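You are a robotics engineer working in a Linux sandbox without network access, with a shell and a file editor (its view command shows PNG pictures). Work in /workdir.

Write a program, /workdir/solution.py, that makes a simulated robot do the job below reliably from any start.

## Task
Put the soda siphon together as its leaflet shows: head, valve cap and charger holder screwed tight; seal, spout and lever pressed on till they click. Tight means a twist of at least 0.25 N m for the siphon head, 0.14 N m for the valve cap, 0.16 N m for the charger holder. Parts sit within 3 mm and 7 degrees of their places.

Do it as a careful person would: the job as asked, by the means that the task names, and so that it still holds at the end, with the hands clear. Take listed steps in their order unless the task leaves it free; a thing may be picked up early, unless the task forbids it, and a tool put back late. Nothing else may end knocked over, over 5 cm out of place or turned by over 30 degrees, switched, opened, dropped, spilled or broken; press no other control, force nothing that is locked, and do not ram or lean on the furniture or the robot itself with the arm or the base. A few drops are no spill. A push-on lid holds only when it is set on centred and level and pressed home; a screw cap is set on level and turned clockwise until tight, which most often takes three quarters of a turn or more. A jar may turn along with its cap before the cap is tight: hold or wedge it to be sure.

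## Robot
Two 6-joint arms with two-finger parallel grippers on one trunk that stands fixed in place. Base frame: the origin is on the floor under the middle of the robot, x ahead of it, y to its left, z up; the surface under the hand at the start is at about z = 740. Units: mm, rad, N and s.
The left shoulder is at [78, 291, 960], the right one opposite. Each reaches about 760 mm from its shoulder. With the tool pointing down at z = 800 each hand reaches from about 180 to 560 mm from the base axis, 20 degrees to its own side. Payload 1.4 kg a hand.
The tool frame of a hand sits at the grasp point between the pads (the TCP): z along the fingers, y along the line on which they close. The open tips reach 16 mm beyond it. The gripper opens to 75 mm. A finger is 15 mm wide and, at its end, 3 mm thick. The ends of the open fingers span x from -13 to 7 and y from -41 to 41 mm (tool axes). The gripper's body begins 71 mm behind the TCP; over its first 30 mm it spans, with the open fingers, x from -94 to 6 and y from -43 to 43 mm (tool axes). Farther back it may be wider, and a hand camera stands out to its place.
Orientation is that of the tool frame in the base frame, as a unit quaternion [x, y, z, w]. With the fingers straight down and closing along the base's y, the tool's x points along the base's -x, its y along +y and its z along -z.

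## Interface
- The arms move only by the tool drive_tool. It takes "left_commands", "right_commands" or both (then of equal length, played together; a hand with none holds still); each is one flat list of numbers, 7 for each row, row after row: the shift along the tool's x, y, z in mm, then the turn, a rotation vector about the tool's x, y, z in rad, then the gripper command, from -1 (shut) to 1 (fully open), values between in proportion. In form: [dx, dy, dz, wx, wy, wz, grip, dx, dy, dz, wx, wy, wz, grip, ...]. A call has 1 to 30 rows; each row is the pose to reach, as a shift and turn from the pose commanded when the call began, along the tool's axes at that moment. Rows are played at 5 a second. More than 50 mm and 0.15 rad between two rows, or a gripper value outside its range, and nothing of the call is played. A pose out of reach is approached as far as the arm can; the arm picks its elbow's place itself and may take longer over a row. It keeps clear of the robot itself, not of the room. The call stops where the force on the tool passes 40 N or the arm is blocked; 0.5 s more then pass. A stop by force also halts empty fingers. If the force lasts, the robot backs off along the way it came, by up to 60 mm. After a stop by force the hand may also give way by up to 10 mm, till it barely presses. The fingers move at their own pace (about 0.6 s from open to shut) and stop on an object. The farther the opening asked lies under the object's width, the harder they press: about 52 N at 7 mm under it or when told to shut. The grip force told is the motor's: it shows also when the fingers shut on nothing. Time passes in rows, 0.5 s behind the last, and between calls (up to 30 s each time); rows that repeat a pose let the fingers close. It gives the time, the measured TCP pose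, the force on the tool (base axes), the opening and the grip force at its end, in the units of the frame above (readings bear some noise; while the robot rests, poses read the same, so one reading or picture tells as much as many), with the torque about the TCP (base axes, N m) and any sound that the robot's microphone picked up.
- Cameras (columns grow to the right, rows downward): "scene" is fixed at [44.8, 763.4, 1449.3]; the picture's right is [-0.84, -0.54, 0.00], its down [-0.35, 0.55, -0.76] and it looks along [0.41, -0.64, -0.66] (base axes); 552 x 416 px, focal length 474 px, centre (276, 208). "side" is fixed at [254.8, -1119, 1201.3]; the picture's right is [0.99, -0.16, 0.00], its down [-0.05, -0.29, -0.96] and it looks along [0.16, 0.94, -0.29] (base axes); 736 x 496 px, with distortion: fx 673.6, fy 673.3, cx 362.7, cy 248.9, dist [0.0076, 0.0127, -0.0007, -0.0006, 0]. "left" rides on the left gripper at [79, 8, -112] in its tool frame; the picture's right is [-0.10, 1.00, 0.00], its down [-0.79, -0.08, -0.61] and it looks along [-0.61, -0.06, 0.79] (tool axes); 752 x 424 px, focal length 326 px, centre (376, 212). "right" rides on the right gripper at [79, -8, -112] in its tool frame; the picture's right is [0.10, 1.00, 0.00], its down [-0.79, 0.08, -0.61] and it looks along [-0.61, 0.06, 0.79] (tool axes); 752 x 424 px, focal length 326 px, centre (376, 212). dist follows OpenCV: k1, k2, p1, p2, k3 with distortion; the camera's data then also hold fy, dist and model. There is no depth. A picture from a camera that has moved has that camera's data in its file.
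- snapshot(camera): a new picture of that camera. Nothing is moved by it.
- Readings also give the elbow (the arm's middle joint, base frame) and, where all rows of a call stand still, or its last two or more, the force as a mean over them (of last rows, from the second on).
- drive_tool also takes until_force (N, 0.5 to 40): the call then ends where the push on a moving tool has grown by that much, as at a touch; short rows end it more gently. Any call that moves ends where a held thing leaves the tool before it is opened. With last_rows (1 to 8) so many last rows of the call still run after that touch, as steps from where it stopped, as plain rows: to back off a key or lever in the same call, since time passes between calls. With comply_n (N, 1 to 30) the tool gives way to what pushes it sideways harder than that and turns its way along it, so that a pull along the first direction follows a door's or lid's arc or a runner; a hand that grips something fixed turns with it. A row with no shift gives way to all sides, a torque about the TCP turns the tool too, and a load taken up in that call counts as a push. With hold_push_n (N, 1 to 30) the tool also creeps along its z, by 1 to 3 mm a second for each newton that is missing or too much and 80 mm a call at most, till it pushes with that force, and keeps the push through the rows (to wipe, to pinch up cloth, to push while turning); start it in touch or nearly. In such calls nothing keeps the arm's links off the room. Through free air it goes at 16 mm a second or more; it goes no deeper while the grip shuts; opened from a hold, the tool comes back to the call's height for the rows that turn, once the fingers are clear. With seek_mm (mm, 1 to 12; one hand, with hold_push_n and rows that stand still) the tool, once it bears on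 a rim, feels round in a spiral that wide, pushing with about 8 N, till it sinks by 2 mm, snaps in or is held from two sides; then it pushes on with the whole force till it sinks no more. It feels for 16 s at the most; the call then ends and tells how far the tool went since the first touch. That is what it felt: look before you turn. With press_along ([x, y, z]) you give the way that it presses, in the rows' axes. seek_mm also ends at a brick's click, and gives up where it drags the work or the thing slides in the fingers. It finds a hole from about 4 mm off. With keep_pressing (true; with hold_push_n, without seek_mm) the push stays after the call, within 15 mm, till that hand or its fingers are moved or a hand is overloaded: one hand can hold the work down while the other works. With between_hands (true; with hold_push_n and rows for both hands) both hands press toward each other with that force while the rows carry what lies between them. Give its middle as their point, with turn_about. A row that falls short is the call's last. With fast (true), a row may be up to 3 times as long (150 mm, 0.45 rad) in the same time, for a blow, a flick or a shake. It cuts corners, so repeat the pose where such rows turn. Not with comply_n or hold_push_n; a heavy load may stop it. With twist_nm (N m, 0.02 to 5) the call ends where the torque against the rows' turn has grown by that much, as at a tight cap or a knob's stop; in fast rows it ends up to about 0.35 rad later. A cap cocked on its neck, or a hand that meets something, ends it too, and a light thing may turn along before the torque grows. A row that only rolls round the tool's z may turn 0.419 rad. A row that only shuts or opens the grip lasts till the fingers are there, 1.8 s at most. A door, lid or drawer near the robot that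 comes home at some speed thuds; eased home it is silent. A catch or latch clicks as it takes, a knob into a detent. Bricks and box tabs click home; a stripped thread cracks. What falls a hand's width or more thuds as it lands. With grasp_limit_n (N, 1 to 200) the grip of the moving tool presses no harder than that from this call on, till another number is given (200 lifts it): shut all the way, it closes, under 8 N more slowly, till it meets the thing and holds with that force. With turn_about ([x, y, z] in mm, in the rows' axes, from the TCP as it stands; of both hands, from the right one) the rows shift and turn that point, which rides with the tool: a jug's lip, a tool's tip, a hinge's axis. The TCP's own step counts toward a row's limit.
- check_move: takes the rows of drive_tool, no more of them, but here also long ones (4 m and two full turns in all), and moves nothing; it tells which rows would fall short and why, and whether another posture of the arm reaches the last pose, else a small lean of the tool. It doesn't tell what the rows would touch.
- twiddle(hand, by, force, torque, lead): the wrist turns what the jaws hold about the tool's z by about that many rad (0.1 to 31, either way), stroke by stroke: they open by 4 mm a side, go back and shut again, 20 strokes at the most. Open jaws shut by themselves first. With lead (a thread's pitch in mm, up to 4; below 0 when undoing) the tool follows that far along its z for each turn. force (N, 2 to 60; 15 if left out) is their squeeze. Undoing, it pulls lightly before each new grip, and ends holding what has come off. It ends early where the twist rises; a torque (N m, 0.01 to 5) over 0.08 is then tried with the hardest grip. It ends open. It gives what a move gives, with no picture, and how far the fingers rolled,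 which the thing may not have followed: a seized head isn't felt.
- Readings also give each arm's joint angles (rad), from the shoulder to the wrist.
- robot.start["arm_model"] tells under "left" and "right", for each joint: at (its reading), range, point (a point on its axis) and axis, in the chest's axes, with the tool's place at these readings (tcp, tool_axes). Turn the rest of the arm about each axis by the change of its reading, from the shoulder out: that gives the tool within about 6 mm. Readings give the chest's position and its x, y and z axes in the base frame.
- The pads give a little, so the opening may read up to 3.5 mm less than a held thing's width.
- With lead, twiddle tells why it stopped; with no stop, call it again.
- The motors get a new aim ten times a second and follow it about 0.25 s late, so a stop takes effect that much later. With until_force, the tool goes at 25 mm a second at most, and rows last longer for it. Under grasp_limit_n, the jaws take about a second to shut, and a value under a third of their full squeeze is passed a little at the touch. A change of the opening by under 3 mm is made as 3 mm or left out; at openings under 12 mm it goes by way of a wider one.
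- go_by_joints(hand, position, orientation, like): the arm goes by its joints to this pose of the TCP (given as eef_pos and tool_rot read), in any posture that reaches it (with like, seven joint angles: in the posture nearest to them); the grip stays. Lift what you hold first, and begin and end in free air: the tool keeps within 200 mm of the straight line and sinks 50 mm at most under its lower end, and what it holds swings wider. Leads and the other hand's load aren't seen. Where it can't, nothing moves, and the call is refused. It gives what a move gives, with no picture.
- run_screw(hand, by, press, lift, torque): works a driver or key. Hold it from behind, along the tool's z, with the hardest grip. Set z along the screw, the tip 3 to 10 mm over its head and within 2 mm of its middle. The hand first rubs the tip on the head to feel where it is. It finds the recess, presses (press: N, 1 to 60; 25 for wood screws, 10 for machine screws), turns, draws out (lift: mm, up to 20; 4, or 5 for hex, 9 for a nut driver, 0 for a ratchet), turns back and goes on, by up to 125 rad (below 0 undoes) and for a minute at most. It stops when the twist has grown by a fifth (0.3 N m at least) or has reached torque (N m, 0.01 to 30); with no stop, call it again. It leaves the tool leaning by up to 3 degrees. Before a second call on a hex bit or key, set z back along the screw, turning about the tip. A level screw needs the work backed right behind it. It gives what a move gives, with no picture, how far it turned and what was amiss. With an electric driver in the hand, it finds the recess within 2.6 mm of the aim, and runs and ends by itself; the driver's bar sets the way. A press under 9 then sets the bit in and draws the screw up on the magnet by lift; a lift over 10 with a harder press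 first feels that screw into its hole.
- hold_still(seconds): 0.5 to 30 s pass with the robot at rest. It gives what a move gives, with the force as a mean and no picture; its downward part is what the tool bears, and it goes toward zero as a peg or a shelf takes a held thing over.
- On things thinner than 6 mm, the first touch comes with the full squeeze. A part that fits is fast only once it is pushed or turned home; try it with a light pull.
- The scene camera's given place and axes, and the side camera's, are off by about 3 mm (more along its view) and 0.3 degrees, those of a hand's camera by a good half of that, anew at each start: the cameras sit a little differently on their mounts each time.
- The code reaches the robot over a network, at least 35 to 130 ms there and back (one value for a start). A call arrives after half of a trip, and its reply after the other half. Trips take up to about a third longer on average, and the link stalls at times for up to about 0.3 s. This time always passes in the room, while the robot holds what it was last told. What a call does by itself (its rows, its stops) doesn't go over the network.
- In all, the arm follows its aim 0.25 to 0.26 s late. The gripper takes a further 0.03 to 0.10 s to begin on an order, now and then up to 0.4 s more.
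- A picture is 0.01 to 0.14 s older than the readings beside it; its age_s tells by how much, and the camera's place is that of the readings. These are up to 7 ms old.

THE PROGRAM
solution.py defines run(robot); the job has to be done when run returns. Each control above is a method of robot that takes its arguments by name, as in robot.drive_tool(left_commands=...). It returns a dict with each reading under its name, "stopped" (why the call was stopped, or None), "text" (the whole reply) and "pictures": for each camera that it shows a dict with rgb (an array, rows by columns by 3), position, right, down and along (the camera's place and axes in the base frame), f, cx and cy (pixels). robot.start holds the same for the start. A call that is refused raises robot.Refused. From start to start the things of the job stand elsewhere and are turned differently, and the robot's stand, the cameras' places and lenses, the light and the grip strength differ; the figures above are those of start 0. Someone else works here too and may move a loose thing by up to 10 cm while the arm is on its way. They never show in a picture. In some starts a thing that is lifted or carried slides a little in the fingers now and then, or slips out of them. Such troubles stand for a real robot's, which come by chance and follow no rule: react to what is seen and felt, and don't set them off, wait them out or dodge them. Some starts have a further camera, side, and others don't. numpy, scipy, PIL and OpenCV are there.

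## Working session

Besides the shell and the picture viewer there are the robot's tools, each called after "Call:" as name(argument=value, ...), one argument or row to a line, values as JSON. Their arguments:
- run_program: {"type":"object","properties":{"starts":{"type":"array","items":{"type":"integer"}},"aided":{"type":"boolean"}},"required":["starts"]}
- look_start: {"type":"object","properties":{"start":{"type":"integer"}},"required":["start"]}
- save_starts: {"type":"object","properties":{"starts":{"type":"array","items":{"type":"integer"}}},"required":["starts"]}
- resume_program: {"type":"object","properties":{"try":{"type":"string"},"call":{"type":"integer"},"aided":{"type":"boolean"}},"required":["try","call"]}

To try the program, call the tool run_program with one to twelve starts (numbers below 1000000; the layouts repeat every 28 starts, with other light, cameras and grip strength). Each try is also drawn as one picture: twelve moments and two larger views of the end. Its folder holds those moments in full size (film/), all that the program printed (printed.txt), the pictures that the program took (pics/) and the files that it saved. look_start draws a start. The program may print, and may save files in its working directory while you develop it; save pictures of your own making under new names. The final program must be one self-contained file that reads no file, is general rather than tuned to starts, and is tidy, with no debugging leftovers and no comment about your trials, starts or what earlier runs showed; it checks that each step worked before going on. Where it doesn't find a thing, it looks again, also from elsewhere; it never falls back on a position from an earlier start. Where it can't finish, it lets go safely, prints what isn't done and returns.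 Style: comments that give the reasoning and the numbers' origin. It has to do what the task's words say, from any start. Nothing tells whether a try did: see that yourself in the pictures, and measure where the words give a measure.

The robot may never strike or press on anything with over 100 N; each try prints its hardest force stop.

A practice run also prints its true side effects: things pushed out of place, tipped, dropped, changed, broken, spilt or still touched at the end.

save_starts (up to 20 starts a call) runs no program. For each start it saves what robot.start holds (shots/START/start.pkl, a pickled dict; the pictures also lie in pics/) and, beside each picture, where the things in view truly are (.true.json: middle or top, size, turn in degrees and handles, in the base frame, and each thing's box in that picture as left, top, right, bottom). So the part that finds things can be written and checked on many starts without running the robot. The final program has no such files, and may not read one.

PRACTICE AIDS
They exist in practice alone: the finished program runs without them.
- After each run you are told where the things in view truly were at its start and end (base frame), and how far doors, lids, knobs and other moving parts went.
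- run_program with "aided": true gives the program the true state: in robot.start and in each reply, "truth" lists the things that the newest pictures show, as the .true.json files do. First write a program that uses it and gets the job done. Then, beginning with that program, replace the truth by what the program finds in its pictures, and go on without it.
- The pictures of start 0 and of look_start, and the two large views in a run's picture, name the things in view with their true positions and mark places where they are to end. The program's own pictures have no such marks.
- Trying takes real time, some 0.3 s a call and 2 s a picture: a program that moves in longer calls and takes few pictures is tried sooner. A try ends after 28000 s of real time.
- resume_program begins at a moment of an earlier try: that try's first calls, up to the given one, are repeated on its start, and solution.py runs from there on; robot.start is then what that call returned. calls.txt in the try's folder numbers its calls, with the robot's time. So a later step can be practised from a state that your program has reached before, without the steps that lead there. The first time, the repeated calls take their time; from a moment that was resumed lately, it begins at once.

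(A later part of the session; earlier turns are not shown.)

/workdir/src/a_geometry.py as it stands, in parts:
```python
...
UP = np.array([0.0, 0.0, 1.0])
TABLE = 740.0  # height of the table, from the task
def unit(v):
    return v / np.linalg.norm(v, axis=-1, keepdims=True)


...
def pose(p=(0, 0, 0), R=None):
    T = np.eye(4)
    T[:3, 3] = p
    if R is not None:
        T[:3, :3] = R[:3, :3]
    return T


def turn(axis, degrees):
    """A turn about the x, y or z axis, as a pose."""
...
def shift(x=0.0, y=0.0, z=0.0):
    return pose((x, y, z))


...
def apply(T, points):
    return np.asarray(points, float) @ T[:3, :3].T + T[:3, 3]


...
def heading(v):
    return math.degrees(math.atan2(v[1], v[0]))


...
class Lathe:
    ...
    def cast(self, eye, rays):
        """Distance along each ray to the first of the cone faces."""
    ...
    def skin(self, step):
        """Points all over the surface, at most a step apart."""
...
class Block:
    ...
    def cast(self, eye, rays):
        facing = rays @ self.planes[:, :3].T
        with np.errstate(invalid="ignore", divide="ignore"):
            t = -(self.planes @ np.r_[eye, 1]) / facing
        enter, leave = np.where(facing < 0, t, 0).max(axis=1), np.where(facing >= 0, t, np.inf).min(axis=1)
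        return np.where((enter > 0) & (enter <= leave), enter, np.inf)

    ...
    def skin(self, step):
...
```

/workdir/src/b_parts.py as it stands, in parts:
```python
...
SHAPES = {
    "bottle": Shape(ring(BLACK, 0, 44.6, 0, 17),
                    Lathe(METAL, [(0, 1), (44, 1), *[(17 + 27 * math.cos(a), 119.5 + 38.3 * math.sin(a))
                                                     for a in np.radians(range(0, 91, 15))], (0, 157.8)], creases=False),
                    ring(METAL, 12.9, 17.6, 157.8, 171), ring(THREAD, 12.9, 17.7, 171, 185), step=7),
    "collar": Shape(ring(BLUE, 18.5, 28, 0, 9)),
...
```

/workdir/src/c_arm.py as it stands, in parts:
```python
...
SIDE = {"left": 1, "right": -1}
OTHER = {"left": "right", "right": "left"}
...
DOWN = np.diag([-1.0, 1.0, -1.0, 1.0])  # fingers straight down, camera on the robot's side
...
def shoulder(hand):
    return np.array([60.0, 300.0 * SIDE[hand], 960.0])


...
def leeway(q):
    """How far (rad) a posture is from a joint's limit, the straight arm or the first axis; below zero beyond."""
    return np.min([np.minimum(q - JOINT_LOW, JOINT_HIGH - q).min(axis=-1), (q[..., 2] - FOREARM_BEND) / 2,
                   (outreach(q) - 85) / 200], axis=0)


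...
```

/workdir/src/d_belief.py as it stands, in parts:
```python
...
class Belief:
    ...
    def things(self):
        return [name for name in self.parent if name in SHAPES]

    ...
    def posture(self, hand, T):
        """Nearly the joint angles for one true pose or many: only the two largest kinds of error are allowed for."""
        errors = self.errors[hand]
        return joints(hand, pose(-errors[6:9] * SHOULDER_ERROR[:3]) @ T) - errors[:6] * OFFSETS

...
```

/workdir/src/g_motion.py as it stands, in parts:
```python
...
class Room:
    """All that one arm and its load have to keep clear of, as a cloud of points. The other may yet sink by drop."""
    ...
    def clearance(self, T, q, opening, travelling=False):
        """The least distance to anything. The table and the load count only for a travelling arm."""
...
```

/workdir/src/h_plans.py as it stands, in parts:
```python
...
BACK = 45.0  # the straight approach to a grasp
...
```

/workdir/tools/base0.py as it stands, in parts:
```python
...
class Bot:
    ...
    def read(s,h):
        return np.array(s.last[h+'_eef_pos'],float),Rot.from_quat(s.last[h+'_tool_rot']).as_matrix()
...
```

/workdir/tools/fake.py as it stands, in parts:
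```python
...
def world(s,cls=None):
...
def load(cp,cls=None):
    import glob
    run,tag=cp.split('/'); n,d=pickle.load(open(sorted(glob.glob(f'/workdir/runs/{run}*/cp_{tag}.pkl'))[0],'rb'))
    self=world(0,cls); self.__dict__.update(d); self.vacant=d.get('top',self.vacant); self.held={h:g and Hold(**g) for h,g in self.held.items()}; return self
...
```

```bash
cd /workdir; cat src/e_pictures.py; cat tools/ed.py tools/st.sh tools/lg.sh
```

```text
# ---------------------------------------------------------------------------
# Pictures: colours, and fitting a shape's edges to them
# ---------------------------------------------------------------------------

# Ranges of hue (degrees), saturation and brightness, with the table taken as white of brightness 1.
# They hold some 90 % of each colour's pixels in ten lightings. Metal and white have no colour to go by.
COLOURS = {
    BLUE: ((208, 232), (0.38, 1), (0.2, 9)), RED: ((-10, 12), (0.45, 1), (0.35, 9)),
    ORANGE: ((14, 34), (0.48, 1), (0.38, 9)), BRASS: ((30, 70), (0.35, 1), (0.15, 1.25)),
    YELLOW: ((38, 62), (0.38, 1), (0.45, 9)), WOOD: ((26, 46), (0.28, 0.7), (0.4, 9)),
    GREEN: ((120, 178), (0.22, 1), (0.12, 9)), BLACK: ((-60, 300), (0, 0.35), (0, 0.58)),
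    SLATE: ((180, 240), (0.07, 0.4), (0.3, 1.15)),
}


def sample(image, uv):
    uv = uv.astype(np.float32)
    return cv2.remap(image, uv[..., 0], uv[..., 1], cv2.INTER_LINEAR, borderMode=cv2.BORDER_REPLICATE)


class Picture:
    def __init__(self, data, T):
        self.rgb, self.T = data["rgb"], T
        self.focus, self.centre = data["f"], np.array([data["cx"], data["cy"]]) - 0.5
        self.size = np.array(self.rgb.shape[1::-1])
        self.smooth = cv2.GaussianBlur(self.rgb.astype(np.float32), (0, 0), 0.6)
        # Edge strength (saturating) times the cosine and sine of twice the edge's direction: summed along
        # an outline it is high for the right edges and averages out in clutter. Hue counts more than brightness.
        grey = self.smooth.mean(axis=2, keepdims=True)
        mixed = grey + 2 * (self.smooth - grey)
        du, dv = cv2.Sobel(mixed, cv2.CV_32F, 1, 0) / 8, cv2.Sobel(mixed, cv2.CV_32F, 0, 1) / 8
        uu, vv, uv = (du * du).mean(axis=2), (dv * dv).mean(axis=2), (du * dv).mean(axis=2)
        weak = (0.025 * (cv2.blur(grey, (7, 7)) + 30)) ** 2
        self.directions = cv2.GaussianBlur(np.dstack([uu - vv, 2 * uv]) / (uu + vv + weak)[..., None], (0, 0), 0.8)
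        self.steep = uu + vv > weak
        self.colours, self.white, self.pale, self.bare = {}, None, None, None

    def balance(self, white):
        """Sorts the pixels by colour, given that of the table."""
        self.white = np.float32(white)
        hsv = cv2.cvtColor(self.smooth / self.white, cv2.COLOR_RGB2HSV)
        hsv[..., 0] = (hsv[..., 0] + 60) % 360 - 60
        # In a shadow wider than any part, brightness counts against that of the shaded table.
        hsv[..., 2] /= np.clip(cv2.morphologyEx(hsv[..., 2], cv2.MORPH_CLOSE, np.ones((91, 91))), 0.15, 1)
        for colour, ranges in COLOURS.items():
            self.colours[colour] = cv2.inRange(hsv, *np.array(ranges, float).T.copy()) // 255
        self.pale = (hsv[..., 1] < 0.22) & (hsv[..., 2] > 0.4)
        self.bare = self.pale & ~self.steep

    @property
    def eye(self):
        return self.T[:3, 3]

    def project(self, points):
        seen = (points - self.eye) @ self.T[:3, :3]
        return self.centre + self.focus * seen[..., :2] / np.maximum(seen[..., 2:], 1)

    def rays(self, uv):
        return unit(np.c_[(uv - self.centre) / self.focus, np.ones(len(uv))]) @ self.T[:3, :3].T

    def inside(self, uv, margin=3):
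        return ((uv > margin) & (uv < self.size - 1 - margin)).all(axis=-1)

    def on_plane(self, uv, height):
        """Where pixels meet a level plane; far away if they look above it."""
        rays = self.rays(uv)
        return self.eye + rays * (height - self.eye[2]) / np.minimum(rays[:, 2:], -1e-3)

    def motion(self, T, points):
        """How the pixels of a body's points move with a twist in its frame: points x 2 x 6."""
        to_eye = inv(self.T) @ T
        seen = apply(to_eye, points)
        along = (np.eye(3)[:2] - (seen[:, :2] / seen[:, 2:])[..., None] * UP) @ to_eye[:3, :3]
        along *= self.focus / seen[:, 2:, None]
        return np.concatenate([along, np.cross(points[:, None], along)], axis=2)

    def find_edges(self, uv, normals, reach):
        """For each point the way along its normal to the likeliest edge within reach, and a weight."""
        steps = np.arange(-reach - 1, reach + 1.01, 0.5)
        line = uv[:, None] + steps[:, None] * normals[:, None]
        profile = sum(sample(self.smooth, line + k * normals[:, None, ::-1] * (-1, 1)) for k in (-1, 0, 1)) / 3
        change = profile[:, 2:] - profile[:, :-2]
        strength = np.sqrt(change.mean(axis=2) ** 2 + 4 * change.var(axis=2)) / (profile.mean(axis=(1, 2))[:, None] + 30)
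        before, at, after, steps = strength[:, :-2], strength[:, 1:-1], strength[:, 2:], steps[2:-2]
        score = np.sqrt(at) * np.exp(-(steps / reach) ** 2) * ((at > before) & (at >= after))
        best = np.arange(len(uv)), score.argmax(axis=1)
        way = steps[best[1]] + 0.25 * (before - after)[best] / np.minimum((before - 2 * at + after)[best], -1e-6)
        weight = np.clip((at[best] - 0.012) / 0.04, 0, 1) * (score[best] > 0)
        return np.where(weight > 0, way, 0), weight


class Outline:
    """The edges of a body that a picture should show, with the body's colour to either side of each."""

    def __init__(self, picture, shape, T, others):
        pixel = max(np.linalg.norm(apply(T, shape.middle) - picture.eye), 60) / picture.focus
        points, tangents = shape.edges(T, picture.eye, 2.5 * pixel)
        world = apply(T, points)
        uv = picture.project(world)
        ahead = picture.project(world + 0.1 * tangents @ T[:3, :3].T) - uv
        normals = unit(ahead[:, ::-1] * (-1, 1) + 1e-12)
        keep = picture.inside(uv) & (np.linalg.norm(ahead, axis=1) > 0.02 / pixel)
        points, uv, normals, far = points[keep], uv[keep], normals[keep], np.linalg.norm(world[keep] - picture.eye, axis=1)
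        rays = picture.rays(np.vstack([uv, uv - 1.5 * normals, uv + 1.5 * normals, uv - 4 * normals, uv + 4 * normals]))
        depth, colour = (a.reshape(3, -1) for a in shape.cast(T, picture.eye, rays[:3 * len(uv)]))
        behind, _ = cast(others, picture.eye, rays)
        behind = behind.reshape(5, -1)
        own = depth[0] > far - 0.3
        # Where two solids meet flush there is no edge, and the gripper's creases aren't modelled.
        with np.errstate(invalid="ignore"):
            flush = (colour[1] == colour[2]) & ((np.abs(depth[1] + depth[2] - 2 * far) < 0.4 * pixel) | (colour[1] == ROBOT))
        own &= ~flush & (colour[1:].max(axis=0) > 0)
        keep = own & (behind.min(axis=0) > far - 1.5)
        if (colour == WHITE).any():  # white on a burnt-out table has no edge to show
            keep &= sum(sample(picture.smooth, (uv + k * normals)[None])[0].max(axis=1) < 247 for k in (-2, 2)) > 0
        self.shown = keep.sum() / max(own.sum(), 1) * len(uv) / max(len(world), 1)
        self.points, self.uv, self.normals = points[keep], uv[keep], normals[keep]
        self.sides = (colour[1:] * (depth[1:] < behind[1:3])).T[keep]
        self.outward = (self.sides[:, 0] > 0) * 1.0 - (self.sides[:, 1] > 0)
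        self.weight = np.where(self.sides[:, 0] == self.sides[:, 1], 0.5, 1.0)

    def __len__(self):
        return len(self.points)


def agreement(picture, outline, uv, reach):
    """Edge and colour agreement (each up to 1) of an outline at these pixels, for all shifts within reach."""
    def summed(image, at, weights):
        at = np.round(at).astype(int)
        low, span = at.min(axis=0), 2 * reach + 1
        patch = cv2.warpAffine(image, np.c_[np.eye(2), reach - low], tuple((np.ptp(at, axis=0) + span).tolist()),
                               flags=cv2.INTER_NEAREST).astype(np.float32)
        u, v = (at - low).T
        windows = np.lib.stride_tricks.sliding_window_view(patch, (span, span), axis=(0, 1))[v, u]
        return np.tensordot(weights.astype(np.float32), windows, weights.ndim)

    (nu, nv), share = outline.normals.T, outline.weight / outline.weight.sum()
    edges = summed(picture.directions, uv, np.c_[nu * nu - nv * nv, 2 * nu * nv] * share[:, None])
    colours = np.zeros_like(edges)
    beside = uv[:, None] + outline.normals[:, None] * np.array([-1.5, 1.5])[:, None]
    for colour in set(outline.sides.ravel()) & set(picture.colours):
        within = outline.sides == colour
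        without = ~within & within[:, ::-1]
        weights = (within - without * within.sum() / max(without.sum(), 1)) / np.count_nonzero(outline.sides)
        colours += summed(picture.colours[colour], (beside + without[..., None] * (beside - uv[:, None]))[within | without],
                          weights[within | without])
    return edges, colours


class Fit:
    """The pose near T at which a shape best matches a picture, given the spread of its twist against the camera."""

    def __init__(self, picture, shape, T, spread, others):
        self.picture, self.shape, self.start, self.others = picture, shape, T, others
        values, vectors = np.linalg.eigh(spread)
        self.root = vectors * np.sqrt(np.maximum(values, 1e-12))
        self.T, self.off, self.edges, self.colour = T, np.zeros(6), 0.0, 0.0
        self.tinted = all(solid.colour in COLOURS for solid in shape.solids)
        self.outline = Outline(picture, shape, T, others)
        if len(self.outline) >= 8:
            self.search()
            self.refine()

    def at(self, off):
        """The pose for an offset told in sigmas."""
        return moved(self.start, self.root @ off)

    def search(self):
        """Tries all likely shifts in the picture, for a few of the likely turns and sizes."""
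        motion = self.picture.motion(self.start, self.outline.points) @ self.root
        slide = motion.mean(axis=0)
        _, sizes, ways = np.linalg.svd(slide)
        reach = int(min(3 * sizes[0] + 1, 70))
        _, bends, modes = np.linalg.svd((motion @ ways[2:].T).reshape(-1, 4) / math.sqrt(len(motion)), full_matrices=False)
        counts = np.minimum((bends[:2] * 1.2).astype(int), (6, 2))
        to_off = slide.T @ np.linalg.inv(slide @ slide.T + 0.1 * np.eye(2))
        offs = np.dstack(np.mgrid[-reach:reach + 1, -reach:reach + 1][::-1]) @ to_off.T
        best = -np.inf
        for steps in np.ndindex(*(2 * counts + 1)):
            bend = (steps - counts) / (counts + 0.5) * 2.7 @ modes[:2] @ ways[2:]
            uv = self.picture.project(apply(self.at(bend), self.outline.points))
            score = sum(agreement(self.picture, self.outline, uv, reach)) - 0.012 * ((offs + bend) ** 2).sum(axis=2)
            if score.max() > best:
                best, self.off = score.max(), bend + offs[np.unravel_index(score.argmax(), score.shape)]

    def refine(self):
        """Robust least squares on the edges nearby. Leaves the measurement as information and pull."""
        picture, nuisance = self.picture, np.zeros(4)
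        for step, reach in enumerate((3.5, 3, 2.5, 2, 1.5, 1.5)):
            self.T = self.at(self.off)
            if step in (0, 3):
                self.outline = outline = Outline(picture, self.shape, self.T, self.others)
                if len(outline) < 8:
                    return
            # Blur and light widen an outline by some 0.25 px and shift it by some 0.1 px, all its points alike.
            # The shape's size is known only to 0.6 mm, so it tells little about the distance.
            grown = ((outline.uv - outline.uv.mean(axis=0)) * outline.normals).sum(axis=1) / self.shape.radius
            extra = np.c_[0.25 * outline.outward, 0.1 * outline.normals, 0.6 * grown]
            uv = picture.project(apply(self.T, outline.points)) + outline.normals * (extra @ nuisance)[:, None]
            way, found = picture.find_edges(uv, outline.normals, reach)
            # Neighbouring points err alike, so an outline counts as 40 points of 0.3 px at the most.
            weight = outline.weight * found / (1 + (2.5 * way / reach) ** 2) ** 2 * min(1, 40 / len(uv)) / 0.3 ** 2
            J = np.c_[(picture.motion(self.T, outline.points) * outline.normals[..., None]).sum(axis=1), extra]
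            A = J.T @ (J * weight[:, None])
            b = J.T @ (weight * way) + A @ np.r_[self.root @ self.off, nuisance]
            out = A[:6, 6:] @ np.linalg.inv(A[6:, 6:] + np.eye(4))
            self.information, self.pull = A[:6, :6] - out @ A[6:, :6], b[:6] - out @ b[6:]
            self.off = np.linalg.solve(self.root.T @ self.information @ self.root + np.eye(6), self.root.T @ self.pull)
            nuisance = np.linalg.solve(A[6:, 6:] + np.eye(4), b[6:] - A[6:, :6] @ self.root @ self.off)
        self.T = self.at(self.off)
        self.edges = np.average(found * (np.abs(way) < 0.9), weights=outline.weight)
        self.colour = float(agreement(picture, outline, uv, 0)[1][0, 0])

    def apart(self):
        """The share of bare table just outside the outline."""
        outline = self.outline
        around = (outline.uv + 4 * outline.normals * outline.outward[:, None])[outline.outward != 0]
        around = around[np.isinf(self.shape.cast(self.T, self.picture.eye, self.picture.rays(around))[0])]
        u, v = np.clip(around, 0, self.picture.size - 1).astype(int).T
        return self.picture.bare[v, u].sum() / max(len(u), 1)
def sub(f,a,b,n=1):
    f='/workdir/src/'+f if '/' not in f else f
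    s=open(f).read(); assert a in s,(f,a); open(f,'w').write(s.replace(a,b) if n==0 else s.replace(a,b,n))
def between(f,a,b,new):
    "replaces from the start of a up to (not including) b"
    f='/workdir/src/'+f if '/' not in f else f
    s=open(f).read(); i=s.index(a); j=s.index(b,i+1) if b else len(s); open(f,'w').write(s[:i]+new+s[j:])
#!/bin/bash
# st.sh RUN 'from pattern' 'to pattern' [lines] : steps, pecks and looks
grep -E '^(>>|<<|!!|PECK)|look|heard|stopped' runs/$1*/log.txt | sed -E 's/ +/ /g; s/\[ /[/g; s/ sd \[.*//; s/ (blo|lea|hol|sea|cap|lev|pis|col|hea|ris|gas)\b//g; s/aim \[[^]]*\] //' | awk -v a="$2" -v b="$3" '$0~a{p=1} $0~b{p=0} p' | cut -c1-${5:-140} | head -${4:-40}
#!/bin/bash
# lg.sh RUN from to : compact log
awk -v a=$2 -v b=$3 '{if (match($0,/^  #[0-9]+/)) n=substr($0,4,RLENGTH-3)+0; if (n>=a && n<=b) print}' /workdir/runs/$1*/log.txt | sed -E 's/ +/ /g; s/\[ /[/g; s/ drive//; s/ sd \[.*//; s/(seen)( (block|leaflet))*/\1/' | cut -c1-${4:-170}
```

```bash
cd /workdir; export OPENBLAS_NUM_THREADS=1; cat src/c_arm.py | sed -n 1,149p; cat > /tmp/t1.py <<'E'
exec(open('/workdir/tools/fake.py').read())
self=load('049_start2941/68_mount_collar'); name='collar'
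print(self.pose(name)[:3,3], {h:self.errors[h][:12].round(1) for h in SIDE})
for m in self.things(): print(m, self.pose(m)[:3,3].round())
over = apply(self.pose(name), SHAPES[name].middle) + 50 * UP
for hand in SIDE:
    sunk=SHAPES[name].cast(self.pose(name), over, -UP[None])[0][0]
    way, tip = 50 * unit((shoulder(hand) - over) * (1, 1, 0)), (*over[:2], max(over[2] - sunk, TABLE + 5))
    print(hand,'dist',np.linalg.norm((shoulder(hand)-over)[:2]),tip)
    keys=[(yaw,lean,roll) for yaw in (-40,-20, 0, 20,40) for lean in range(30, 76, 5) for roll in (-110,-90, -70, 70, 90,110)]
    poses = np.array([pose(tip) @ turn("z", heading(-way) + yaw) @ turn("y", -lean) @ DOWN @ turn("z", roll) @ shift(z=-16) for yaw,lean,roll in keys])
    ways = np.array([poses @ shift(z=-BACK), poses, pose(way) @ poses])
    room, postures = Room(self, hand, name, OTHER[hand]), self.posture(hand, ways)
    lw=leeway(postures)
    for k in np.argsort(-lw.min(axis=0))[:14]:
        print(keys[k], lw[:,k].round(2), [round(room.clearance(T,q,1),1) for T,q in zip(ways[:,k],postures[:,k])])
E
python /tmp/t1.py
```

```text
# ---------------------------------------------------------------------------
# The arms. Link lengths and joint ranges are those of robot.start["arm_model"].
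# ---------------------------------------------------------------------------

SIDE = {"left": 1, "right": -1}
OTHER = {"left": "right", "right": "left"}
UPPER_ARM, FOREARM, FOREARM_BEND, WRIST = 264.0, math.hypot(245, 60), math.atan2(60, 245), 74.0
WRIST_TO_TCP = np.array([44.0, 0.0, 166.3])
JOINT_LOW = np.array([-2.583, -1.536, 0.035, -1.536, 0.035, -2.059])
JOINT_HIGH = np.array([3.019, 2.059, 3.054, 1.536, 3.107, 2.059])
DOWN = np.diag([-1.0, 1.0, -1.0, 1.0])  # fingers straight down, camera on the robot's side
OPEN = 75.0


def shoulder(hand):
    return np.array([60.0, 300.0 * SIDE[hand], 960.0])


def chain(hand, q):
    """The tool's pose, and a point and the axis of each joint."""
    side = SIDE[hand]
    q1, q2, q3, q4, q5, q6 = np.degrees(q)
    one = pose(shoulder(hand)) @ turn("z", -side * q1)
    two = one @ shift(x=20) @ turn("y", q2)
    three = two @ shift(z=UPPER_ARM) @ turn("y", q3 - 90)
    four = three @ shift(245, 0, 60) @ turn("y", q4 - 90)
    five = four @ shift(z=-WRIST) @ turn("x", side * (q5 - 90))
    points = np.array([T[:3, 3] for T in (one, two, three, four, five, five)])
    axes = np.array([-side * UP, one[:3, 1], one[:3, 1], one[:3, 1], side * four[:3, 0], side * five[:3, 2]])
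    return five @ turn("z", side * q6) @ DOWN @ pose(WRIST_TO_TCP), points, axes


def joints(hand, T):
    """The joint angles for a tool pose, or for an array of them. Out of reach, the elbow passes its limit."""
    side = SIDE[hand]
    x, y, z = np.moveaxis(T[..., :3, 3] - T[..., :3, :3] @ WRIST_TO_TCP - shoulder(hand), -1, 0)
    bearing = np.arctan2(y, x)
    c, s, M = np.cos(bearing), np.sin(bearing), np.moveaxis(T @ DOWN, (-2, -1), (0, 1))
    ahead, across = c * M[0] + s * M[1], c * M[1] - s * M[0]
    pitch, lean = np.arctan2(ahead[2], M[2, 2]), np.arcsin(np.clip(-across[2], -1, 1))
    out, up = np.hypot(x, y) - 20 + WRIST * np.sin(pitch), z + WRIST * np.cos(pitch)
    cosine = (out ** 2 + up ** 2 - UPPER_ARM ** 2 - FOREARM ** 2) / (2 * UPPER_ARM * FOREARM)
    elbow = np.arccos(np.clip(cosine, -1, 1)) - 2 * np.maximum(cosine - 1, 0)
    q2 = np.arctan2(out, up) - np.arctan2(FOREARM * np.sin(elbow), UPPER_ARM + FOREARM * np.cos(elbow))
    q3 = elbow + FOREARM_BEND
    return np.stack([-side * bearing, q2, q3, pitch - q2 - q3 + np.pi, np.pi / 2 + side * lean,
                     side * np.arctan2(across[0], across[1])], axis=-1)


def outreach(q):
    """How far the wrist is from the first joint's axis, near which the arm would have to swing round."""
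    _, q2, q3, q4, _, _ = np.moveaxis(q, -1, 0)
    return 20 + UPPER_ARM * np.sin(q2) + FOREARM * np.sin(q2 + q3 - FOREARM_BEND) + WRIST * np.sin(q2 + q3 + q4)


def leeway(q):
    """How far (rad) a posture is from a joint's limit, the straight arm or the first axis; below zero beyond."""
    return np.min([np.minimum(q - JOINT_LOW, JOINT_HIGH - q).min(axis=-1), (q[..., 2] - FOREARM_BEND) / 2,
                   (outreach(q) - 85) / 200], axis=0)


# N m per rad by which each joint is commanded beyond where it stands, measured by pressing on the table.
# The two large joints are set lower than that, for what the links give besides.
STIFFNESS = np.array([400, 260, 220, 14, 12.5, 9])


def leading(hand, T, force):
    """The pose to command so that the fingertips, held at T, push with a force."""
    if not force.any():
        return T
    q = joints(hand, T)
    _, points, axes = chain(hand, q)
    return chain(hand, q + np.cross(axes, apply(T, (0, 0, 12)) - points) @ force / 1000 / STIFFNESS)[0]


# One sigma of each joint's offset (rad), and of the shoulder's place (mm) and tilt (rad).
OFFSETS, SHOULDER_ERROR = np.array([0.01, 0.012, 0.02, 0.03, 0.03, 0.03]), np.array([7, 2, 2, 0.003, 0.01, 0.003])
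# The joints give under the gripper's weight by about so many rad for each 100 mm of its lever, give or take half.
SAG, SAG_TERMS = np.array([0, 0.0025, 0.003, 0.012, 0.012, 0.012]), slice(30, 36)


def error_terms(hand, q):
    """The ways in which the tool may truly lie off its reading: twists about the base origin, one sigma each.

    The sizes come from comparing pictures with readings in many postures: every joint has an offset
    of 1 to 2 degrees and a smaller share that grows with its angle, the wrist sags under the
    gripper, and the shoulder may sit up to a centimetre off.
    """
    T, points, axes = chain(hand, q)
    spins = np.hstack([np.cross(points, axes), axes])
    swung = q - (0, 0.5, 1.5, 0.8, 1.57, 0)
    weight = np.cross(apply(T, (-30, 0, -100)) - points, -UP) / 100
    sag = (weight * axes).sum(axis=1)
    factors = [OFFSETS, 0.008 * np.sin(swung), 0.008 * (1 - np.cos(swung)), 0.002 * np.sin(2 * swung),
               sag * SAG / 2]
    terms = [spins * f[:, None] for f in factors]
    terms.insert(1, adjoint(pose(shoulder(hand))).T * SHOULDER_ERROR[:, None])
    terms.append(adjoint(T).T * np.array([1, 1, 1, 0.002, 0.002, 0.002])[:, None])
    return np.vstack(terms).T


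def camera_mount(hand):
    """Where the hand's camera sits in the tool frame, from the task."""
    s = SIDE[hand]
    right, along = unit(np.array([-0.0965 * s, 0.9953, 0.0008 * s])), unit(np.array([-0.6096, -0.0598 * s, 0.7905]))
    down = unit(np.cross(along, right))
    return pose((79.3, 8 * s, -112.2), np.c_[np.cross(down, along), down, along])


# A finger's sections as (z, x of its back, thickness), measured in pictures; its front lies at x = 6.
FINGER_SECTIONS = [(16, -3.4, 1.9), (8.8, -11.7, 3.8), (-12.3, -26.6, 7.5), (-38, -43.9, 18.3), (-54, -64, 25),
                   (-71, -94, 25)]


def finger_blocks(side):
    def section(z, back, thick):
        return [(6, 0, z), (6, side * thick, z), (back, 0, z), (back, side * min(thick, 3), z)]
    return [Block(ROBOT, section(*a) + section(*b)) for a, b in zip(FINGER_SECTIONS, FINGER_SECTIONS[1:])]


def palm_solids(hand):
    """The gripper's body, its motors, and the camera on its stalk, as the other hand's camera shows them."""
    return [box(ROBOT, (-100, 8), (-48, 48), (-92, -68)), ring(ROBOT, 0, 31, -200, -92, (-44, 0, 0)),
            box(ROBOT, (-14, 75), (-12, 12), (-130, -120)),
            Block(ROBOT, apply(camera_mount(hand), box(ROBOT, (-15, 15), (-15, 15), (-28, -1)).corners))]


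FINGERS = {side: Shape(*finger_blocks(side), step=3) for side in (-1, 1)}
FINGERTIPS = {side: Shape(*finger_blocks(side)[:3]) for side in (-1, 1)}
PALMS = {hand: Shape(*palm_solids(hand), step=10) for hand in SIDE}

# The plate that carries the arms, the mast and the shoulders, as check_move feels them.
TRUNK = Shape(box(ROBOT, (-20, 150), (-460, 460), (780, 848)), box(ROBOT, (-20, 45), (-70, 70), (848, 1400)),
              *[ring(ROBOT, 0, 50, 848, 1000, shoulder(hand) * (1, 1, 0)) for hand in SIDE], step=14)
TRUNK_TREE = cKDTree(TRUNK.skin)


def gripper(hand, T, opening):
    """The (shape, pose) bodies of a hand."""
    return [(FINGERS[side], T @ shift(y=side * opening / 2)) for side in (-1, 1)] + [(PALMS[hand], T)]


def limbs(hand, q):
    """Middles and radii of balls that cover the forearm, the wrist and the motor that stands out from it."""
    _, points, axes = chain(hand, q)
    return (np.vstack([np.linspace(points[2], points[3], 7), points[4] + np.outer((0, 40, 75), SIDE[hand] * axes[4])]),
            np.r_[np.linspace(75, 42, 7), 40, 42, 44])
[747.68  75.74 740.  ] {'left': array([ 0.8, -0. , -1.1, -1.1, -0.5, -0.4, -1.1,  0.4, -0.2,  1.2, -1.6, -0.2]), 'right': array([-0. ,  0.4, -0.5, -0.2, -0.3, -1.2, -0.2, -0.5,  0.8, -0.5, -1.1, -0. ])}
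head [ 495. -306.  740.]
collar [748.  76. 740.]
gasket [402.  94. 740.]
block [577.  87. 740.]
riser [488. 158. 744.]
holder [ 548. -410.  757.]
bottle [338. -47. 740.]
leaflet [ 722. -197.  740.]
seal [ 372. -150.  740.]
cap [ 487. -185.  740.]
lever [ 368. -424.  750.]
piston [ 419. -204.  740.]
sleeve [ 508. -124.  740.]
charger [505. -29. 740.]
spout [ 351. -271.  749.]
spring [608. -45. 740.]
left dist 723.3206667991559 (np.float64(747.6789639185224), np.float64(75.74472224109607), 745.0)
(-20, 75, 90) [0.38 0.37 0.39] [np.float64(-20.8), np.float64(-33.5), np.float64(-26.1)]
(20, 75, -70) [0.56 0.37 0.58] [np.float64(-5.3), np.float64(-19.3), np.float64(-11.3)]
(-20, 75, 70) [0.56 0.37 0.58] [np.float64(-6.7), np.float64(-19.2), np.float64(-17.3)]
(20, 75, -90) [0.36 0.37 0.37] [np.float64(-13.8), np.float64(-33.0), np.float64(-15.8)]
(20, 70, -70) [0.55 0.36 0.57] [np.float64(-4.7), np.float64(-5.3), np.float64(-5.2)]
(-20, 70, 70) [0.55 0.36 0.57] [np.float64(-4.5), np.float64(-4.4), np.float64(-5.0)]
(-20, 70, 90) [0.35 0.36 0.36] [np.float64(-5.2), np.float64(-18.5), np.float64(-16.1)]
(0, 75, 70) [0.55 0.35 0.56] [np.float64(-4.9), np.float64(-19.0), np.float64(-9.4)]
(0, 75, -70) [0.55 0.35 0.56] [np.float64(-5.5), np.float64(-18.8), np.float64(-15.4)]
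(0, 75, 90) [0.52 0.34 0.52] [np.float64(-13.0), np.float64(-33.8), np.float64(-13.0)]
(0, 75, -90) [0.5  0.34 0.5 ] [np.float64(-17.1), np.float64(-32.1), np.float64(-23.1)]
(0, 70, 90) [0.53 0.34 0.53] [np.float64(-4.8), np.float64(-18.3), np.float64(-9.0)]
(0, 70, -90) [0.51 0.34 0.51] [np.float64(-4.6), np.float64(-18.6), np.float64(-13.8)]
(0, 70, 70) [0.54 0.33 0.56] [np.float64(-3.9), np.float64(-5.2), np.float64(-4.7)]
right dist 783.6366847641136 (np.float64(747.6789639185224), np.float64(75.74472224109607), 745.0)
(20, 75, -90) [ 0.31 -0.14  0.34] [np.float64(-12.3), np.float64(-8.9), np.float64(-11.8)]
(-20, 75, 90) [ 0.31 -0.14  0.34] [np.float64(-26.0), np.float64(-27.3), np.float64(-20.0)]
(20, 75, -70) [ 0.3  -0.15  0.34] [np.float64(-4.1), np.float64(-6.3), np.float64(-4.5)]
(-20, 75, 70) [ 0.3  -0.15  0.34] [np.float64(-20.4), np.float64(-28.6), np.float64(-15.7)]
(20, 70, -110) [ 0.03 -0.15  0.04] [np.float64(-4.7), np.float64(-5.9), np.float64(-9.7)]
(-20, 70, 110) [-0.05 -0.15 -0.04] [np.float64(-22.7), np.float64(-29.2), np.float64(-19.4)]
(20, 70, -90) [ 0.3  -0.15  0.34] [np.float64(-3.8), np.float64(-8.1), np.float64(-4.9)]
(-20, 70, 90) [ 0.3  -0.15  0.32] [np.float64(-14.0), np.float64(-27.6), np.float64(-11.3)]
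(20, 75, -110) [ 0.06 -0.16  0.07] [np.float64(-25.6), np.float64(-16.9), np.float64(-18.2)]
(-20, 75, 110) [-0.01 -0.16 -0.  ] [np.float64(-33.0), np.float64(-33.8), np.float64(-26.1)]
(20, 65, -110) [-0.01 -0.16  0.01] [np.float64(-4.7), np.float64(-6.6), np.float64(-4.8)]
(-20, 65, 110) [-0.08 -0.16 -0.07] [np.float64(-11.7), np.float64(-28.9), np.float64(-10.0)]
(20, 70, -70) [ 0.28 -0.17  0.33] [np.float64(-4.6), np.float64(-7.9), np.float64(-5.3)]
(-20, 70, 70) [ 0.28 -0.17  0.33] [np.float64(-10.2), np.float64(-28.1), np.float64(-5.7)]
```

View /workdir/runs/049_start2941/film.png

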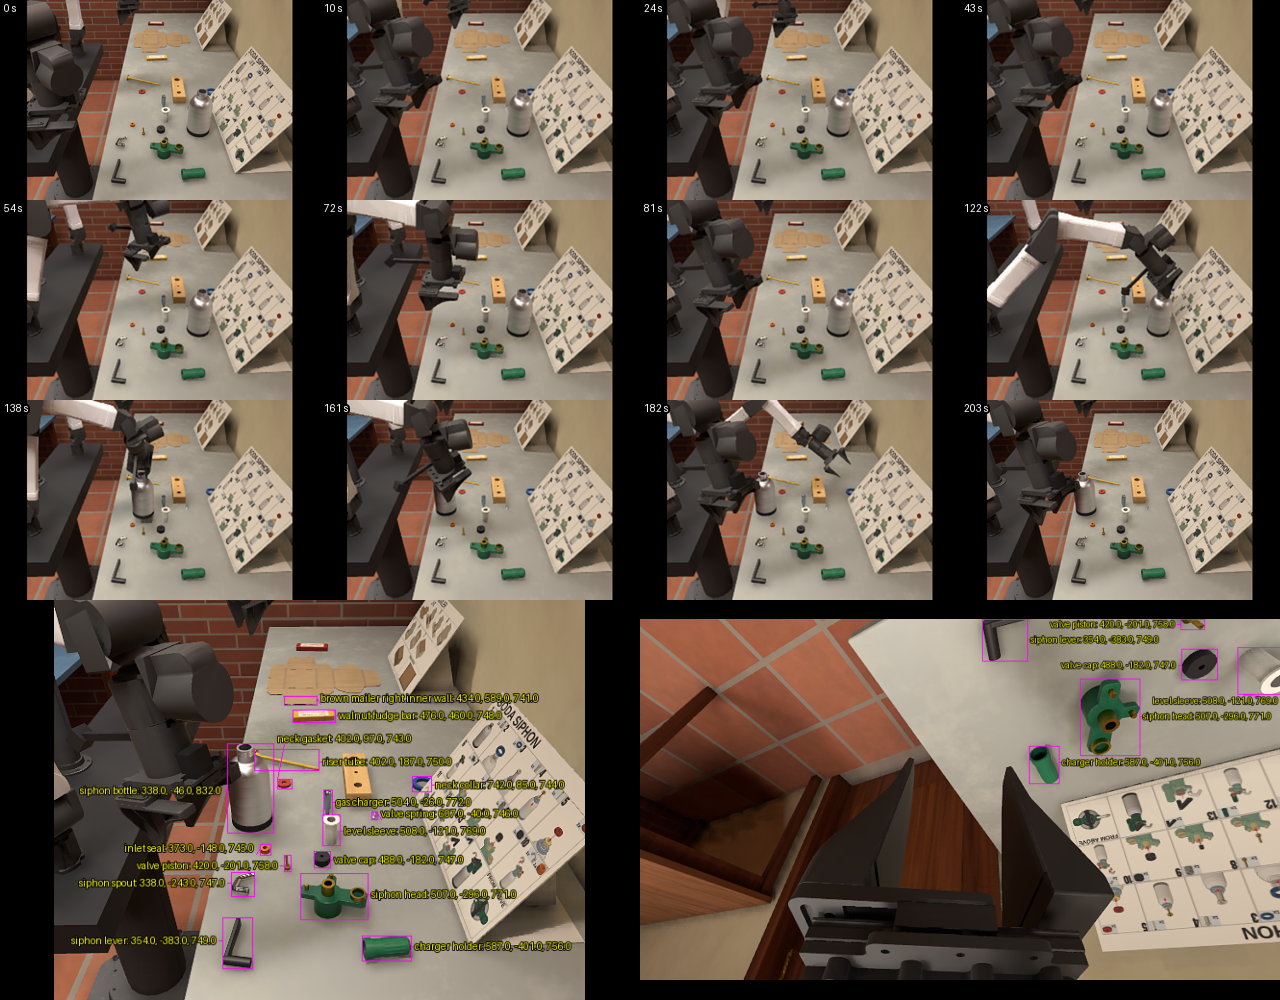

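```bash
cd /workdir; export OPENBLAS_NUM_THREADS=1; cat > /tmp/t1.py <<'E'
exec(open('/workdir/tools/fake.py').read())
self=load('049_start2941/68_mount_collar'); name='collar'
over = apply(self.pose(name), SHAPES[name].middle) + 50 * UP
hand='left'
sunk=SHAPES[name].cast(self.pose(name), over, -UP[None])[0][0]
way, tip = 50 * unit((shoulder(hand) - over) * (1, 1, 0)), (*over[:2], max(over[2] - sunk, TABLE + 5))
keys=[(yaw,lean,roll) for yaw in (-30,-20,-10, 0,10, 20,30) for lean in range(30, 66, 5) for roll in (-90, -70,-50,-30,0,30,50, 70, 90)]
poses = np.array([pose(tip) @ turn("z", heading(-way) + yaw) @ turn("y", -lean) @ DOWN @ turn("z", roll) @ shift(z=-16) for yaw,lean,roll in keys])
ways = np.array([poses @ shift(z=-BACK), poses, pose(way) @ poses])
room, postures = Room(self, hand, name, OTHER[hand]), self.posture(hand, ways)
lw=leeway(postures)
out=[]
for k in np.flatnonzero(lw.min(axis=0)>-0.02):
    c=[round(float(room.clearance(T,q,1)),1) for T,q in zip(ways[:,k],postures[:,k])]
    out.append((min(c),keys[k], lw[:,k].round(2), c))
for o in sorted(out,key=lambda o:-o[0])[:30]: print(*o[1:])
print(SHAPES['leaflet'].skin.min(0),SHAPES['leaflet'].skin.max(0), self.pose('leaflet'))
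print(SHAPES['collar'].skin.min(0),SHAPES['collar'].skin.max(0))
E
python /tmp/t1.py; grep -n -i "leaflet\|collar" src/b_parts.py; tools/lg.sh 049_start2941 55 80 200 | head -60
```

```text
(0, 55, -70) [0.41 0.1  0.46] [6.8, -3.3, -3.4]
(0, 60, -90) [0.5  0.27 0.52] [-3.3, 1.8, -3.5]
(10, 55, -70) [0.44 0.19 0.49] [2.9, -3.6, -3.6]
(-20, 60, 50) [0.45 0.22 0.5 ] [5.2, 0.0, -3.7]
(-10, 60, -90) [0.43 0.15 0.47] [0.6, 0.5, -3.7]
(-20, 65, 50) [0.5  0.29 0.54] [-2.9, 0.0, -3.8]
(-30, 65, 30) [0.39 0.11 0.46] [0.0, 0.0, -3.9]
(20, 55, -90) [0.25 0.26 0.26] [0.0, 14.0, -3.9]
(-30, 55, 70) [0.37 0.07 0.46] [14.0, 6.3, -4.0]
(-10, 60, -70) [0.41 0.06 0.45] [-2.4, -4.0, -4.0]
(10, 55, -90) [0.39 0.26 0.4 ] [3.2, 14.0, -4.0]
(-20, 65, 0) [0.41 0.11 0.46] [-0.0, -1.0, -4.1]
(0, 60, -70) [0.47 0.23 0.51] [-3.1, -4.1, -3.4]
(-30, 60, 50) [0.38 0.11 0.46] [14.0, 0.0, -4.2]
(-20, 60, 30) [0.41 0.11 0.47] [9.5, 0.0, -4.2]
(10, 50, -90) [0.38 0.14 0.39] [14.0, 14.0, -4.2]
(20, 65, -50) [0.5  0.29 0.54] [-3.4, -3.8, -4.2]
(0, 65, 70) [0.52 0.3  0.54] [-4.3, 0.0, -3.9]
(20, 55, -50) [0.38 0.   0.45] [-2.7, -4.3, -4.1]
(-30, 65, 70) [0.47 0.28 0.53] [-4.3, -3.9, -4.4]
(-20, 55, 50) [0.38 0.   0.45] [14.0, 0.0, -4.4]
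(-10, 60, 0) [0.41 0.03 0.45] [-4.4, -4.1, -4.2]
(-10, 60, 50) [0.47 0.23 0.51] [-1.8, 0.0, -4.4]
(-10, 65, 70) [0.54 0.34 0.56] [-4.3, -3.1, -4.4]
(-30, 65, 50) [0.44 0.22 0.5 ] [8.1, 0.0, -4.5]
(-20, 55, 70) [0.43 0.19 0.49] [13.8, 9.3, -4.5]
(10, 65, 70) [0.46 0.2  0.49] [-4.5, -3.3, -4.2]
(-30, 55, 90) [0.11 0.13 0.13] [-1.7, -4.2, -4.6]
(-30, 60, 70) [0.43 0.22 0.5 ] [6.2, 1.9, -4.6]
(-20, 60, 70) [0.48 0.28 0.53] [3.4, 2.6, -4.6]
[  -0. -210.   -0.] [136. 210. 265.] [[   1.     -0.07    0.    721.51]
 [   0.07    1.      0.   -197.15]
 [   0.      0.      1.    740.  ]
 [   0.      0.      0.      1.  ]]
[-28.  -27.9   0. ] [28.  27.9  9. ]
37:    "collar": Shape(ring(BLUE, 18.5, 28, 0, 9)),
59:    # Not parts, but in the way: the draining block, and the A3 leaflet that leans back by 27 degrees.
61:    "leaflet": Shape(Block(PAPER, [(x + d, y, z) for x, z in ((0, 0), (134, 265)) for d in (0, 2) for y in (-210, 210)]),
65:ROUND = set(SHAPES) - {"head", "spout", "lever", "block", "leaflet"}
70:    "bottle": [0], "collar": [0], "sleeve": [0, 84.8, 180], "riser": [86], "gasket": [0], "head": [0],
72:    "charger": [0, 90], "holder": [92.6, 0], "lever": [90, -90], "block": [0], "leaflet": [0],
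 #55 148.6 r n5 [0.27 -0.35 -44.84 0. 0. -0. 0.31] -> [346.3, -72.0, 955.8] F [-0.2, 0.7, -1.3] M [-0.04, -0.04, -0.05] w 49.4 0.0 
 #56 look r seen gas ris BOTTLE 
CHECKPOINT 56_mount_collar 56
>> mount collar
>> orient collar
!! mount there is no way to take the collar
>> back_off
 #57 161.4 r n18 [136.94 12.64 -172.54 0.55 0.23 1.12 0.31] -> [372.0, -287.9, 991.9] F [1.9, 0.8, 0.0] M [-0.03, -0.01, 0.05] w 49.4 0.1 
 #58 165.4 r n17 [105.72 -81.86 -94.12 0.46 0.04 0.99 0.31] -> [299.8, -429.2, 1028.7] F [-2.5, 1.2, -2.3] M [0.0, -0.06, 0.06] w 49.4 0.1 
>> recover
>> seek collar
>> inspect collar
 #59 168.8 l n13 [-169.48 -242.07 136.9 0.45 -0.18 -0.52 1. ] -> [594.4, 323.3, 943.6] F [2.9, -0.5, 1.9] M [0.0, 0.03, -0.07] w 75.1 0.0 
 #60 172.0 l n13 [156.62 -133.81 156.33 0.38 0.29 -0.49 1. ] -> [710.0, 109.2, 856.0] F [-4.2, 0.8, 1.9] M [0.01, 0.03, 0.0] w 75.1 0.1 
 #61 look l seen 
 #62 173.9 l n4 [16.03 -48.93 -30.8 0. 0. 0. 1. ] -> [711.4, 109.5, 913.6] F [5.0, 0.2, -1.0] M [0.05, -0.05, 0.0] w 75.1 0.2 
 #63 177.9 l n17 [0.18 52.24 9.96 -0. -0. 0.91 1. ] -> [685.1, 102.9, 867.3] F [7.3, -0.5, -0.3] M [-0.02, 0.1, -0.03] w 75.1 0.1 
 #64 181.9 l n17 [-7.83 38.71 17.06 -0.02 -0. 1.81 1. ] -> [700.9, 126.5, 837.2] F [-6.6, 2.2, 1.3] M [-0.04, -0.01, 0.01] w 75.1 0.1 
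 #65 185.8 l n17 [-19.12 7.94 3.88 -0. 0. 0.82 1. ] -> [707.7, 112.2, 850.0] F [1.2, -0.3, 1.4] M [-0.03, 0.08, 0.06] w 75.1 0.0 
 #66 look l seen 
CHECKPOINT 66_mount_collar 66
>> mount collar
>> orient collar
>> draw_in collar
!! draw_in the collar is out of reach
!! mount the collar is out of reach
>> back_off
 #67 198.6 l n20 [151.48 -75.39 -264.98 0.28 0.53 -1.25 1. ] -> [561.0, 376.6, 932.3] F [7.1, 0.3, 0.0] M [0.05, -0.04, 0.0] w 75.1 0.1 
 #68 203.3 l n20 [157.43 -74.59 -223.6 -0.07 0.49 -1.23 1. ] -> [294.8, 425.7, 1025.5] F [-2.1, -3.0, -3.5] M [0.05, -0.06, -0.01] w 75.1 0.0 
>> recover
CHECKPOINT 68_mount_collar 68
>> mount collar
>> orient collar
>> draw_in collar
!! draw_in the collar is out of reach
!! mount the collar is out of reach
>> back_off
>> recover
CHECKPOINT 68_mount_collar 68
>> mount collar
>> orient collar
>> draw_in collar
!! draw_in the collar is out of reach
!! mount the collar is out of reach
>> back_off
>> recover
CHECKPOINT 68_mount_collar 68
>> mount collar
>> orient collar
>> draw_in collar
!! draw_in the collar is out of reach
!! mount the collar is out of reach
>> back_off
>> recover
CHECKPOINT 68_mount_collar 68
>> mount collar
>> orient collar
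>> draw_in collar
!! draw_in the collar is out of reach
!! mount the collar is out of reach
```

```bash
cd /workdir; export OPENBLAS_NUM_THREADS=1; cat src/b_parts.py | sed -n 25,92p; cat > /tmp/t1.py <<'E'
exec(open('/workdir/tools/fake.py').read())
self=load('049_start2941/68_mount_collar'); name='collar'
w0=world(1); print('truth block',w0.pose('block')[:3,3],heading(w0.pose('block')[:3,0]),'belief',self.pose('block')[:3,3],heading(self.pose('block')[:3,0]))
over = apply(self.pose(name), SHAPES[name].middle) + 50 * UP
hand='left'
sunk=SHAPES[name].cast(self.pose(name), over, -UP[None])[0][0]
tip = np.array((*over[:2], max(over[2] - sunk, TABLE + 5)))
room=Room(self, hand, name, OTHER[hand])
for veer in (0,-25,25,-45,45):
  for steep in (0,12):
    way=50*apply(turn('z',veer),unit((shoulder(hand) - over) * (1, 1, 0)))
    keys=[(yaw,lean,roll) for yaw in (-20,-10, 0,10, 20) for lean in range(30, 61, 5) for roll in (-90, -70, 70, 90)]
    def P(at,d): return np.array([pose(at) @ turn("z", heading(over-shoulder(hand)) + yaw) @ turn("y", d-lean) @ DOWN @ turn("z", roll) @ shift(z=-16) for yaw,lean,roll in keys])
    poses=P(tip,0)
    ways = np.array([poses @ shift(z=-BACK), poses, P(tip+way/2,steep/2), P(tip+way,steep)])
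    postures =  self.posture(hand, ways)
    lw=leeway(postures)
    out=[]
    for k in np.flatnonzero(lw.min(axis=0)>0.05):
        c=[round(float(room.clearance(T,q,1)),1) for T,q in zip(ways[:,k],postures[:,k])]
        out.append((min(c),keys[k], lw[:,k].round(2), c))
    print(veer,steep,sum(o[0]>2.5 for o in out))
    for o in sorted(out,key=lambda o:-o[0])[:3]: print('   ',*o[1:])
E
python /tmp/t1.py
```

```text
def head_pin(at):
    return Lathe(BRASS, [(0, 40), (3.8, 40), (3.8, 49.6), (2.9, 51.4), (0, 51.4)], at)


INLET, SPOUT_PIN, LEVER_PIN = (51.4, 0, 0), (-37.7, 0, 0), (0, 32.6, 0)
SPOUT_PATH = [(x, 0, z) for x, z in ((0, 19.2), (0, 24.9), (2.3, 29.3), (7.5, 31.4), (25.8, 31.4), (31.4, 28.5), (46, 5.4))]

SHAPES = {
    "bottle": Shape(ring(BLACK, 0, 44.6, 0, 17),
                    Lathe(METAL, [(0, 1), (44, 1), *[(17 + 27 * math.cos(a), 119.5 + 38.3 * math.sin(a))
                                                     for a in np.radians(range(0, 91, 15))], (0, 157.8)], creases=False),
                    ring(METAL, 12.9, 17.6, 157.8, 171), ring(THREAD, 12.9, 17.7, 171, 185), step=7),
    "collar": Shape(ring(BLUE, 18.5, 28, 0, 9)),
    "sleeve": Shape(Lathe(WHITE, [(8.7, 0), (12.3, 0), (12.3, 56), (17.4, 56), (17.4, 59.1), (8.7, 59.1), (8.7, 0)])),
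    "riser": Shape(Lathe(YELLOW, [(0, 0), (4, 0), (4, 157.5), (8.4, 172.3), (15.8, 172.3), (15.8, 175.4), (4.9, 175.4),
                                  (4.7, 178.3), (3.3, 180), (0, 180)])),
    "gasket": Shape(ring(RED, 5.7, 17, 0, 5.9)),
    "head": Shape(Lathe(GREEN, [(0, 26), (18.5, 26), (18.5, 0), (23.2, 0), (23.2, 40), (0, 40)]),
                  ring(BRASS, 6.7, 11.2, 40, 62), ring(BRASS, 9.9, 13.3, 40, 49.2, INLET),
                  head_pin(SPOUT_PIN), head_pin(LEVER_PIN),
                  head_arm(0, 64.1, 14.1, 7), head_arm(180, 48.3, 11.3, 5), head_arm(90, 42.1, 8.5, 6), step=4),
    "piston": Shape(Lathe(BRASS, [(0, 0), (6.3, 0), (6.3, 6.7), (2.4, 6.7), (2.4, 33), (1.8, 35.6), (0, 35.6)]), step=3),
    "spring": Shape(ring(METAL, 4.4, 5.6, 0, 12.8), step=3),
    "cap": Shape(Lathe(BLACK, [(12, 0), (16, 0), (16, 15), (3.3, 15), (3.3, 12.5), (12, 12.5), (12, 0)]), step=4),
    "spout": Shape(Lathe(METAL, [(0, 14), (4, 14), (4, 0), (7.7, 0), (7.7, 19.2), (0, 19.2)]),
                   *[tube(METAL, 4.9, a, b) for a, b in zip(SPOUT_PATH, SPOUT_PATH[1:])], step=4),
    "seal": Shape(ring(ORANGE, 4.3, 9.5, 0, 9.7), step=3),
    "charger": Shape(Lathe(SLATE, [(0, 0), (4.2, 0), (4.2, 9.8), (8.9, 18), (8.9, 55.6), (7.4, 61), (4.4, 64),
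                                   (0, 64)]), step=4),
    "holder": Shape(Lathe(GREEN, [(0, 69), (11.2, 68.9), (11.2, 12), (14.2, 11.9), (14.2, 0), (17.3, 0), (17.3, 12.3),
                                  (14.8, 12.4), (14.8, 68), (10, 73), (0, 73)])),
    "lever": Shape(Lathe(BLACK, [(0, 14), (4, 14), (4, 0), (7.9, 0), (7.9, 44), (0, 44)]),
                   Block(BLACK, [(x, side * w, z) for x, w in ((0, 7), (73, 10.3), (77, 6.2))
                                 for side in (-1, 1) for z in (37.4, 43.8)]), step=4),
    # Not parts, but in the way: the draining block, and the A3 leaflet that leans back by 27 degrees.
    "block": Shape(box(WOOD, (-90, 90), (-28, 28), (0, 38)), step=8),
    "leaflet": Shape(Block(PAPER, [(x + d, y, z) for x, z in ((0, 0), (134, 265)) for d in (0, 2) for y in (-210, 210)]),
                     step=14),
}

ROUND = set(SHAPES) - {"head", "spout", "lever", "block", "leaflet"}

# How each may rest on the table, as its turn about its x axis; the usual way first. The odd angles
# are those of a part lying on its wide end and its narrow one.
RESTS = {
    "bottle": [0], "collar": [0], "sleeve": [0, 84.8, 180], "riser": [86], "gasket": [0], "head": [0],
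    "piston": [0, 98.4], "spring": [0, 90], "cap": [0, 180, 90], "spout": [92, -92], "seal": [0, 90],
    "charger": [0, 90], "holder": [92.6, 0], "lever": [90, -90], "block": [0], "leaflet": [0],
}

# The rests in which a part may be set down on its way: it stays put, and can be taken up again.
SETTLED = {name: RESTS[name] if name in ("spout", "lever") else RESTS[name][:1] for name in RESTS} | {
    "sleeve": [0, 84.8], "charger": [90], "holder": [92.6, 0], "cap": [0, 90], "piston": [0, 98.4]}


def lowest(name, T):
    return apply(T, SHAPES[name].skin)[:, 2].min()


def highest(name, T):
    return apply(T, SHAPES[name].skin)[:, 2].max()


def resting(name, tilt, x, y, degrees):
    """The pose of a thing on the table with its middle over (x, y)."""
    T = turn("z", degrees) @ turn("x", tilt)
    middle = apply(T, SHAPES[name].middle)
    return shift(x - middle[0], y - middle[1], TABLE - lowest(name, T)) @ TTraceback (most recent call last):
  File "/tmp/t1.py", line 3, in <module>
    w0=world(1); print('truth block',w0.pose('block')[:3,3],heading(w0.pose('block')[:3,0]),'belief',self.pose('block')[:3,3],heading(self.pose('block')[:3,0]))
                                     ~~~~~~~^^^^^^^^^
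  File "/workdir/src/d_belief.py", line 98, in pose
    return self.pose(self.parent[name]) @ self.local[name]
                     ~~~~~~~~~~~^^^^^^
KeyError: 'block'
```

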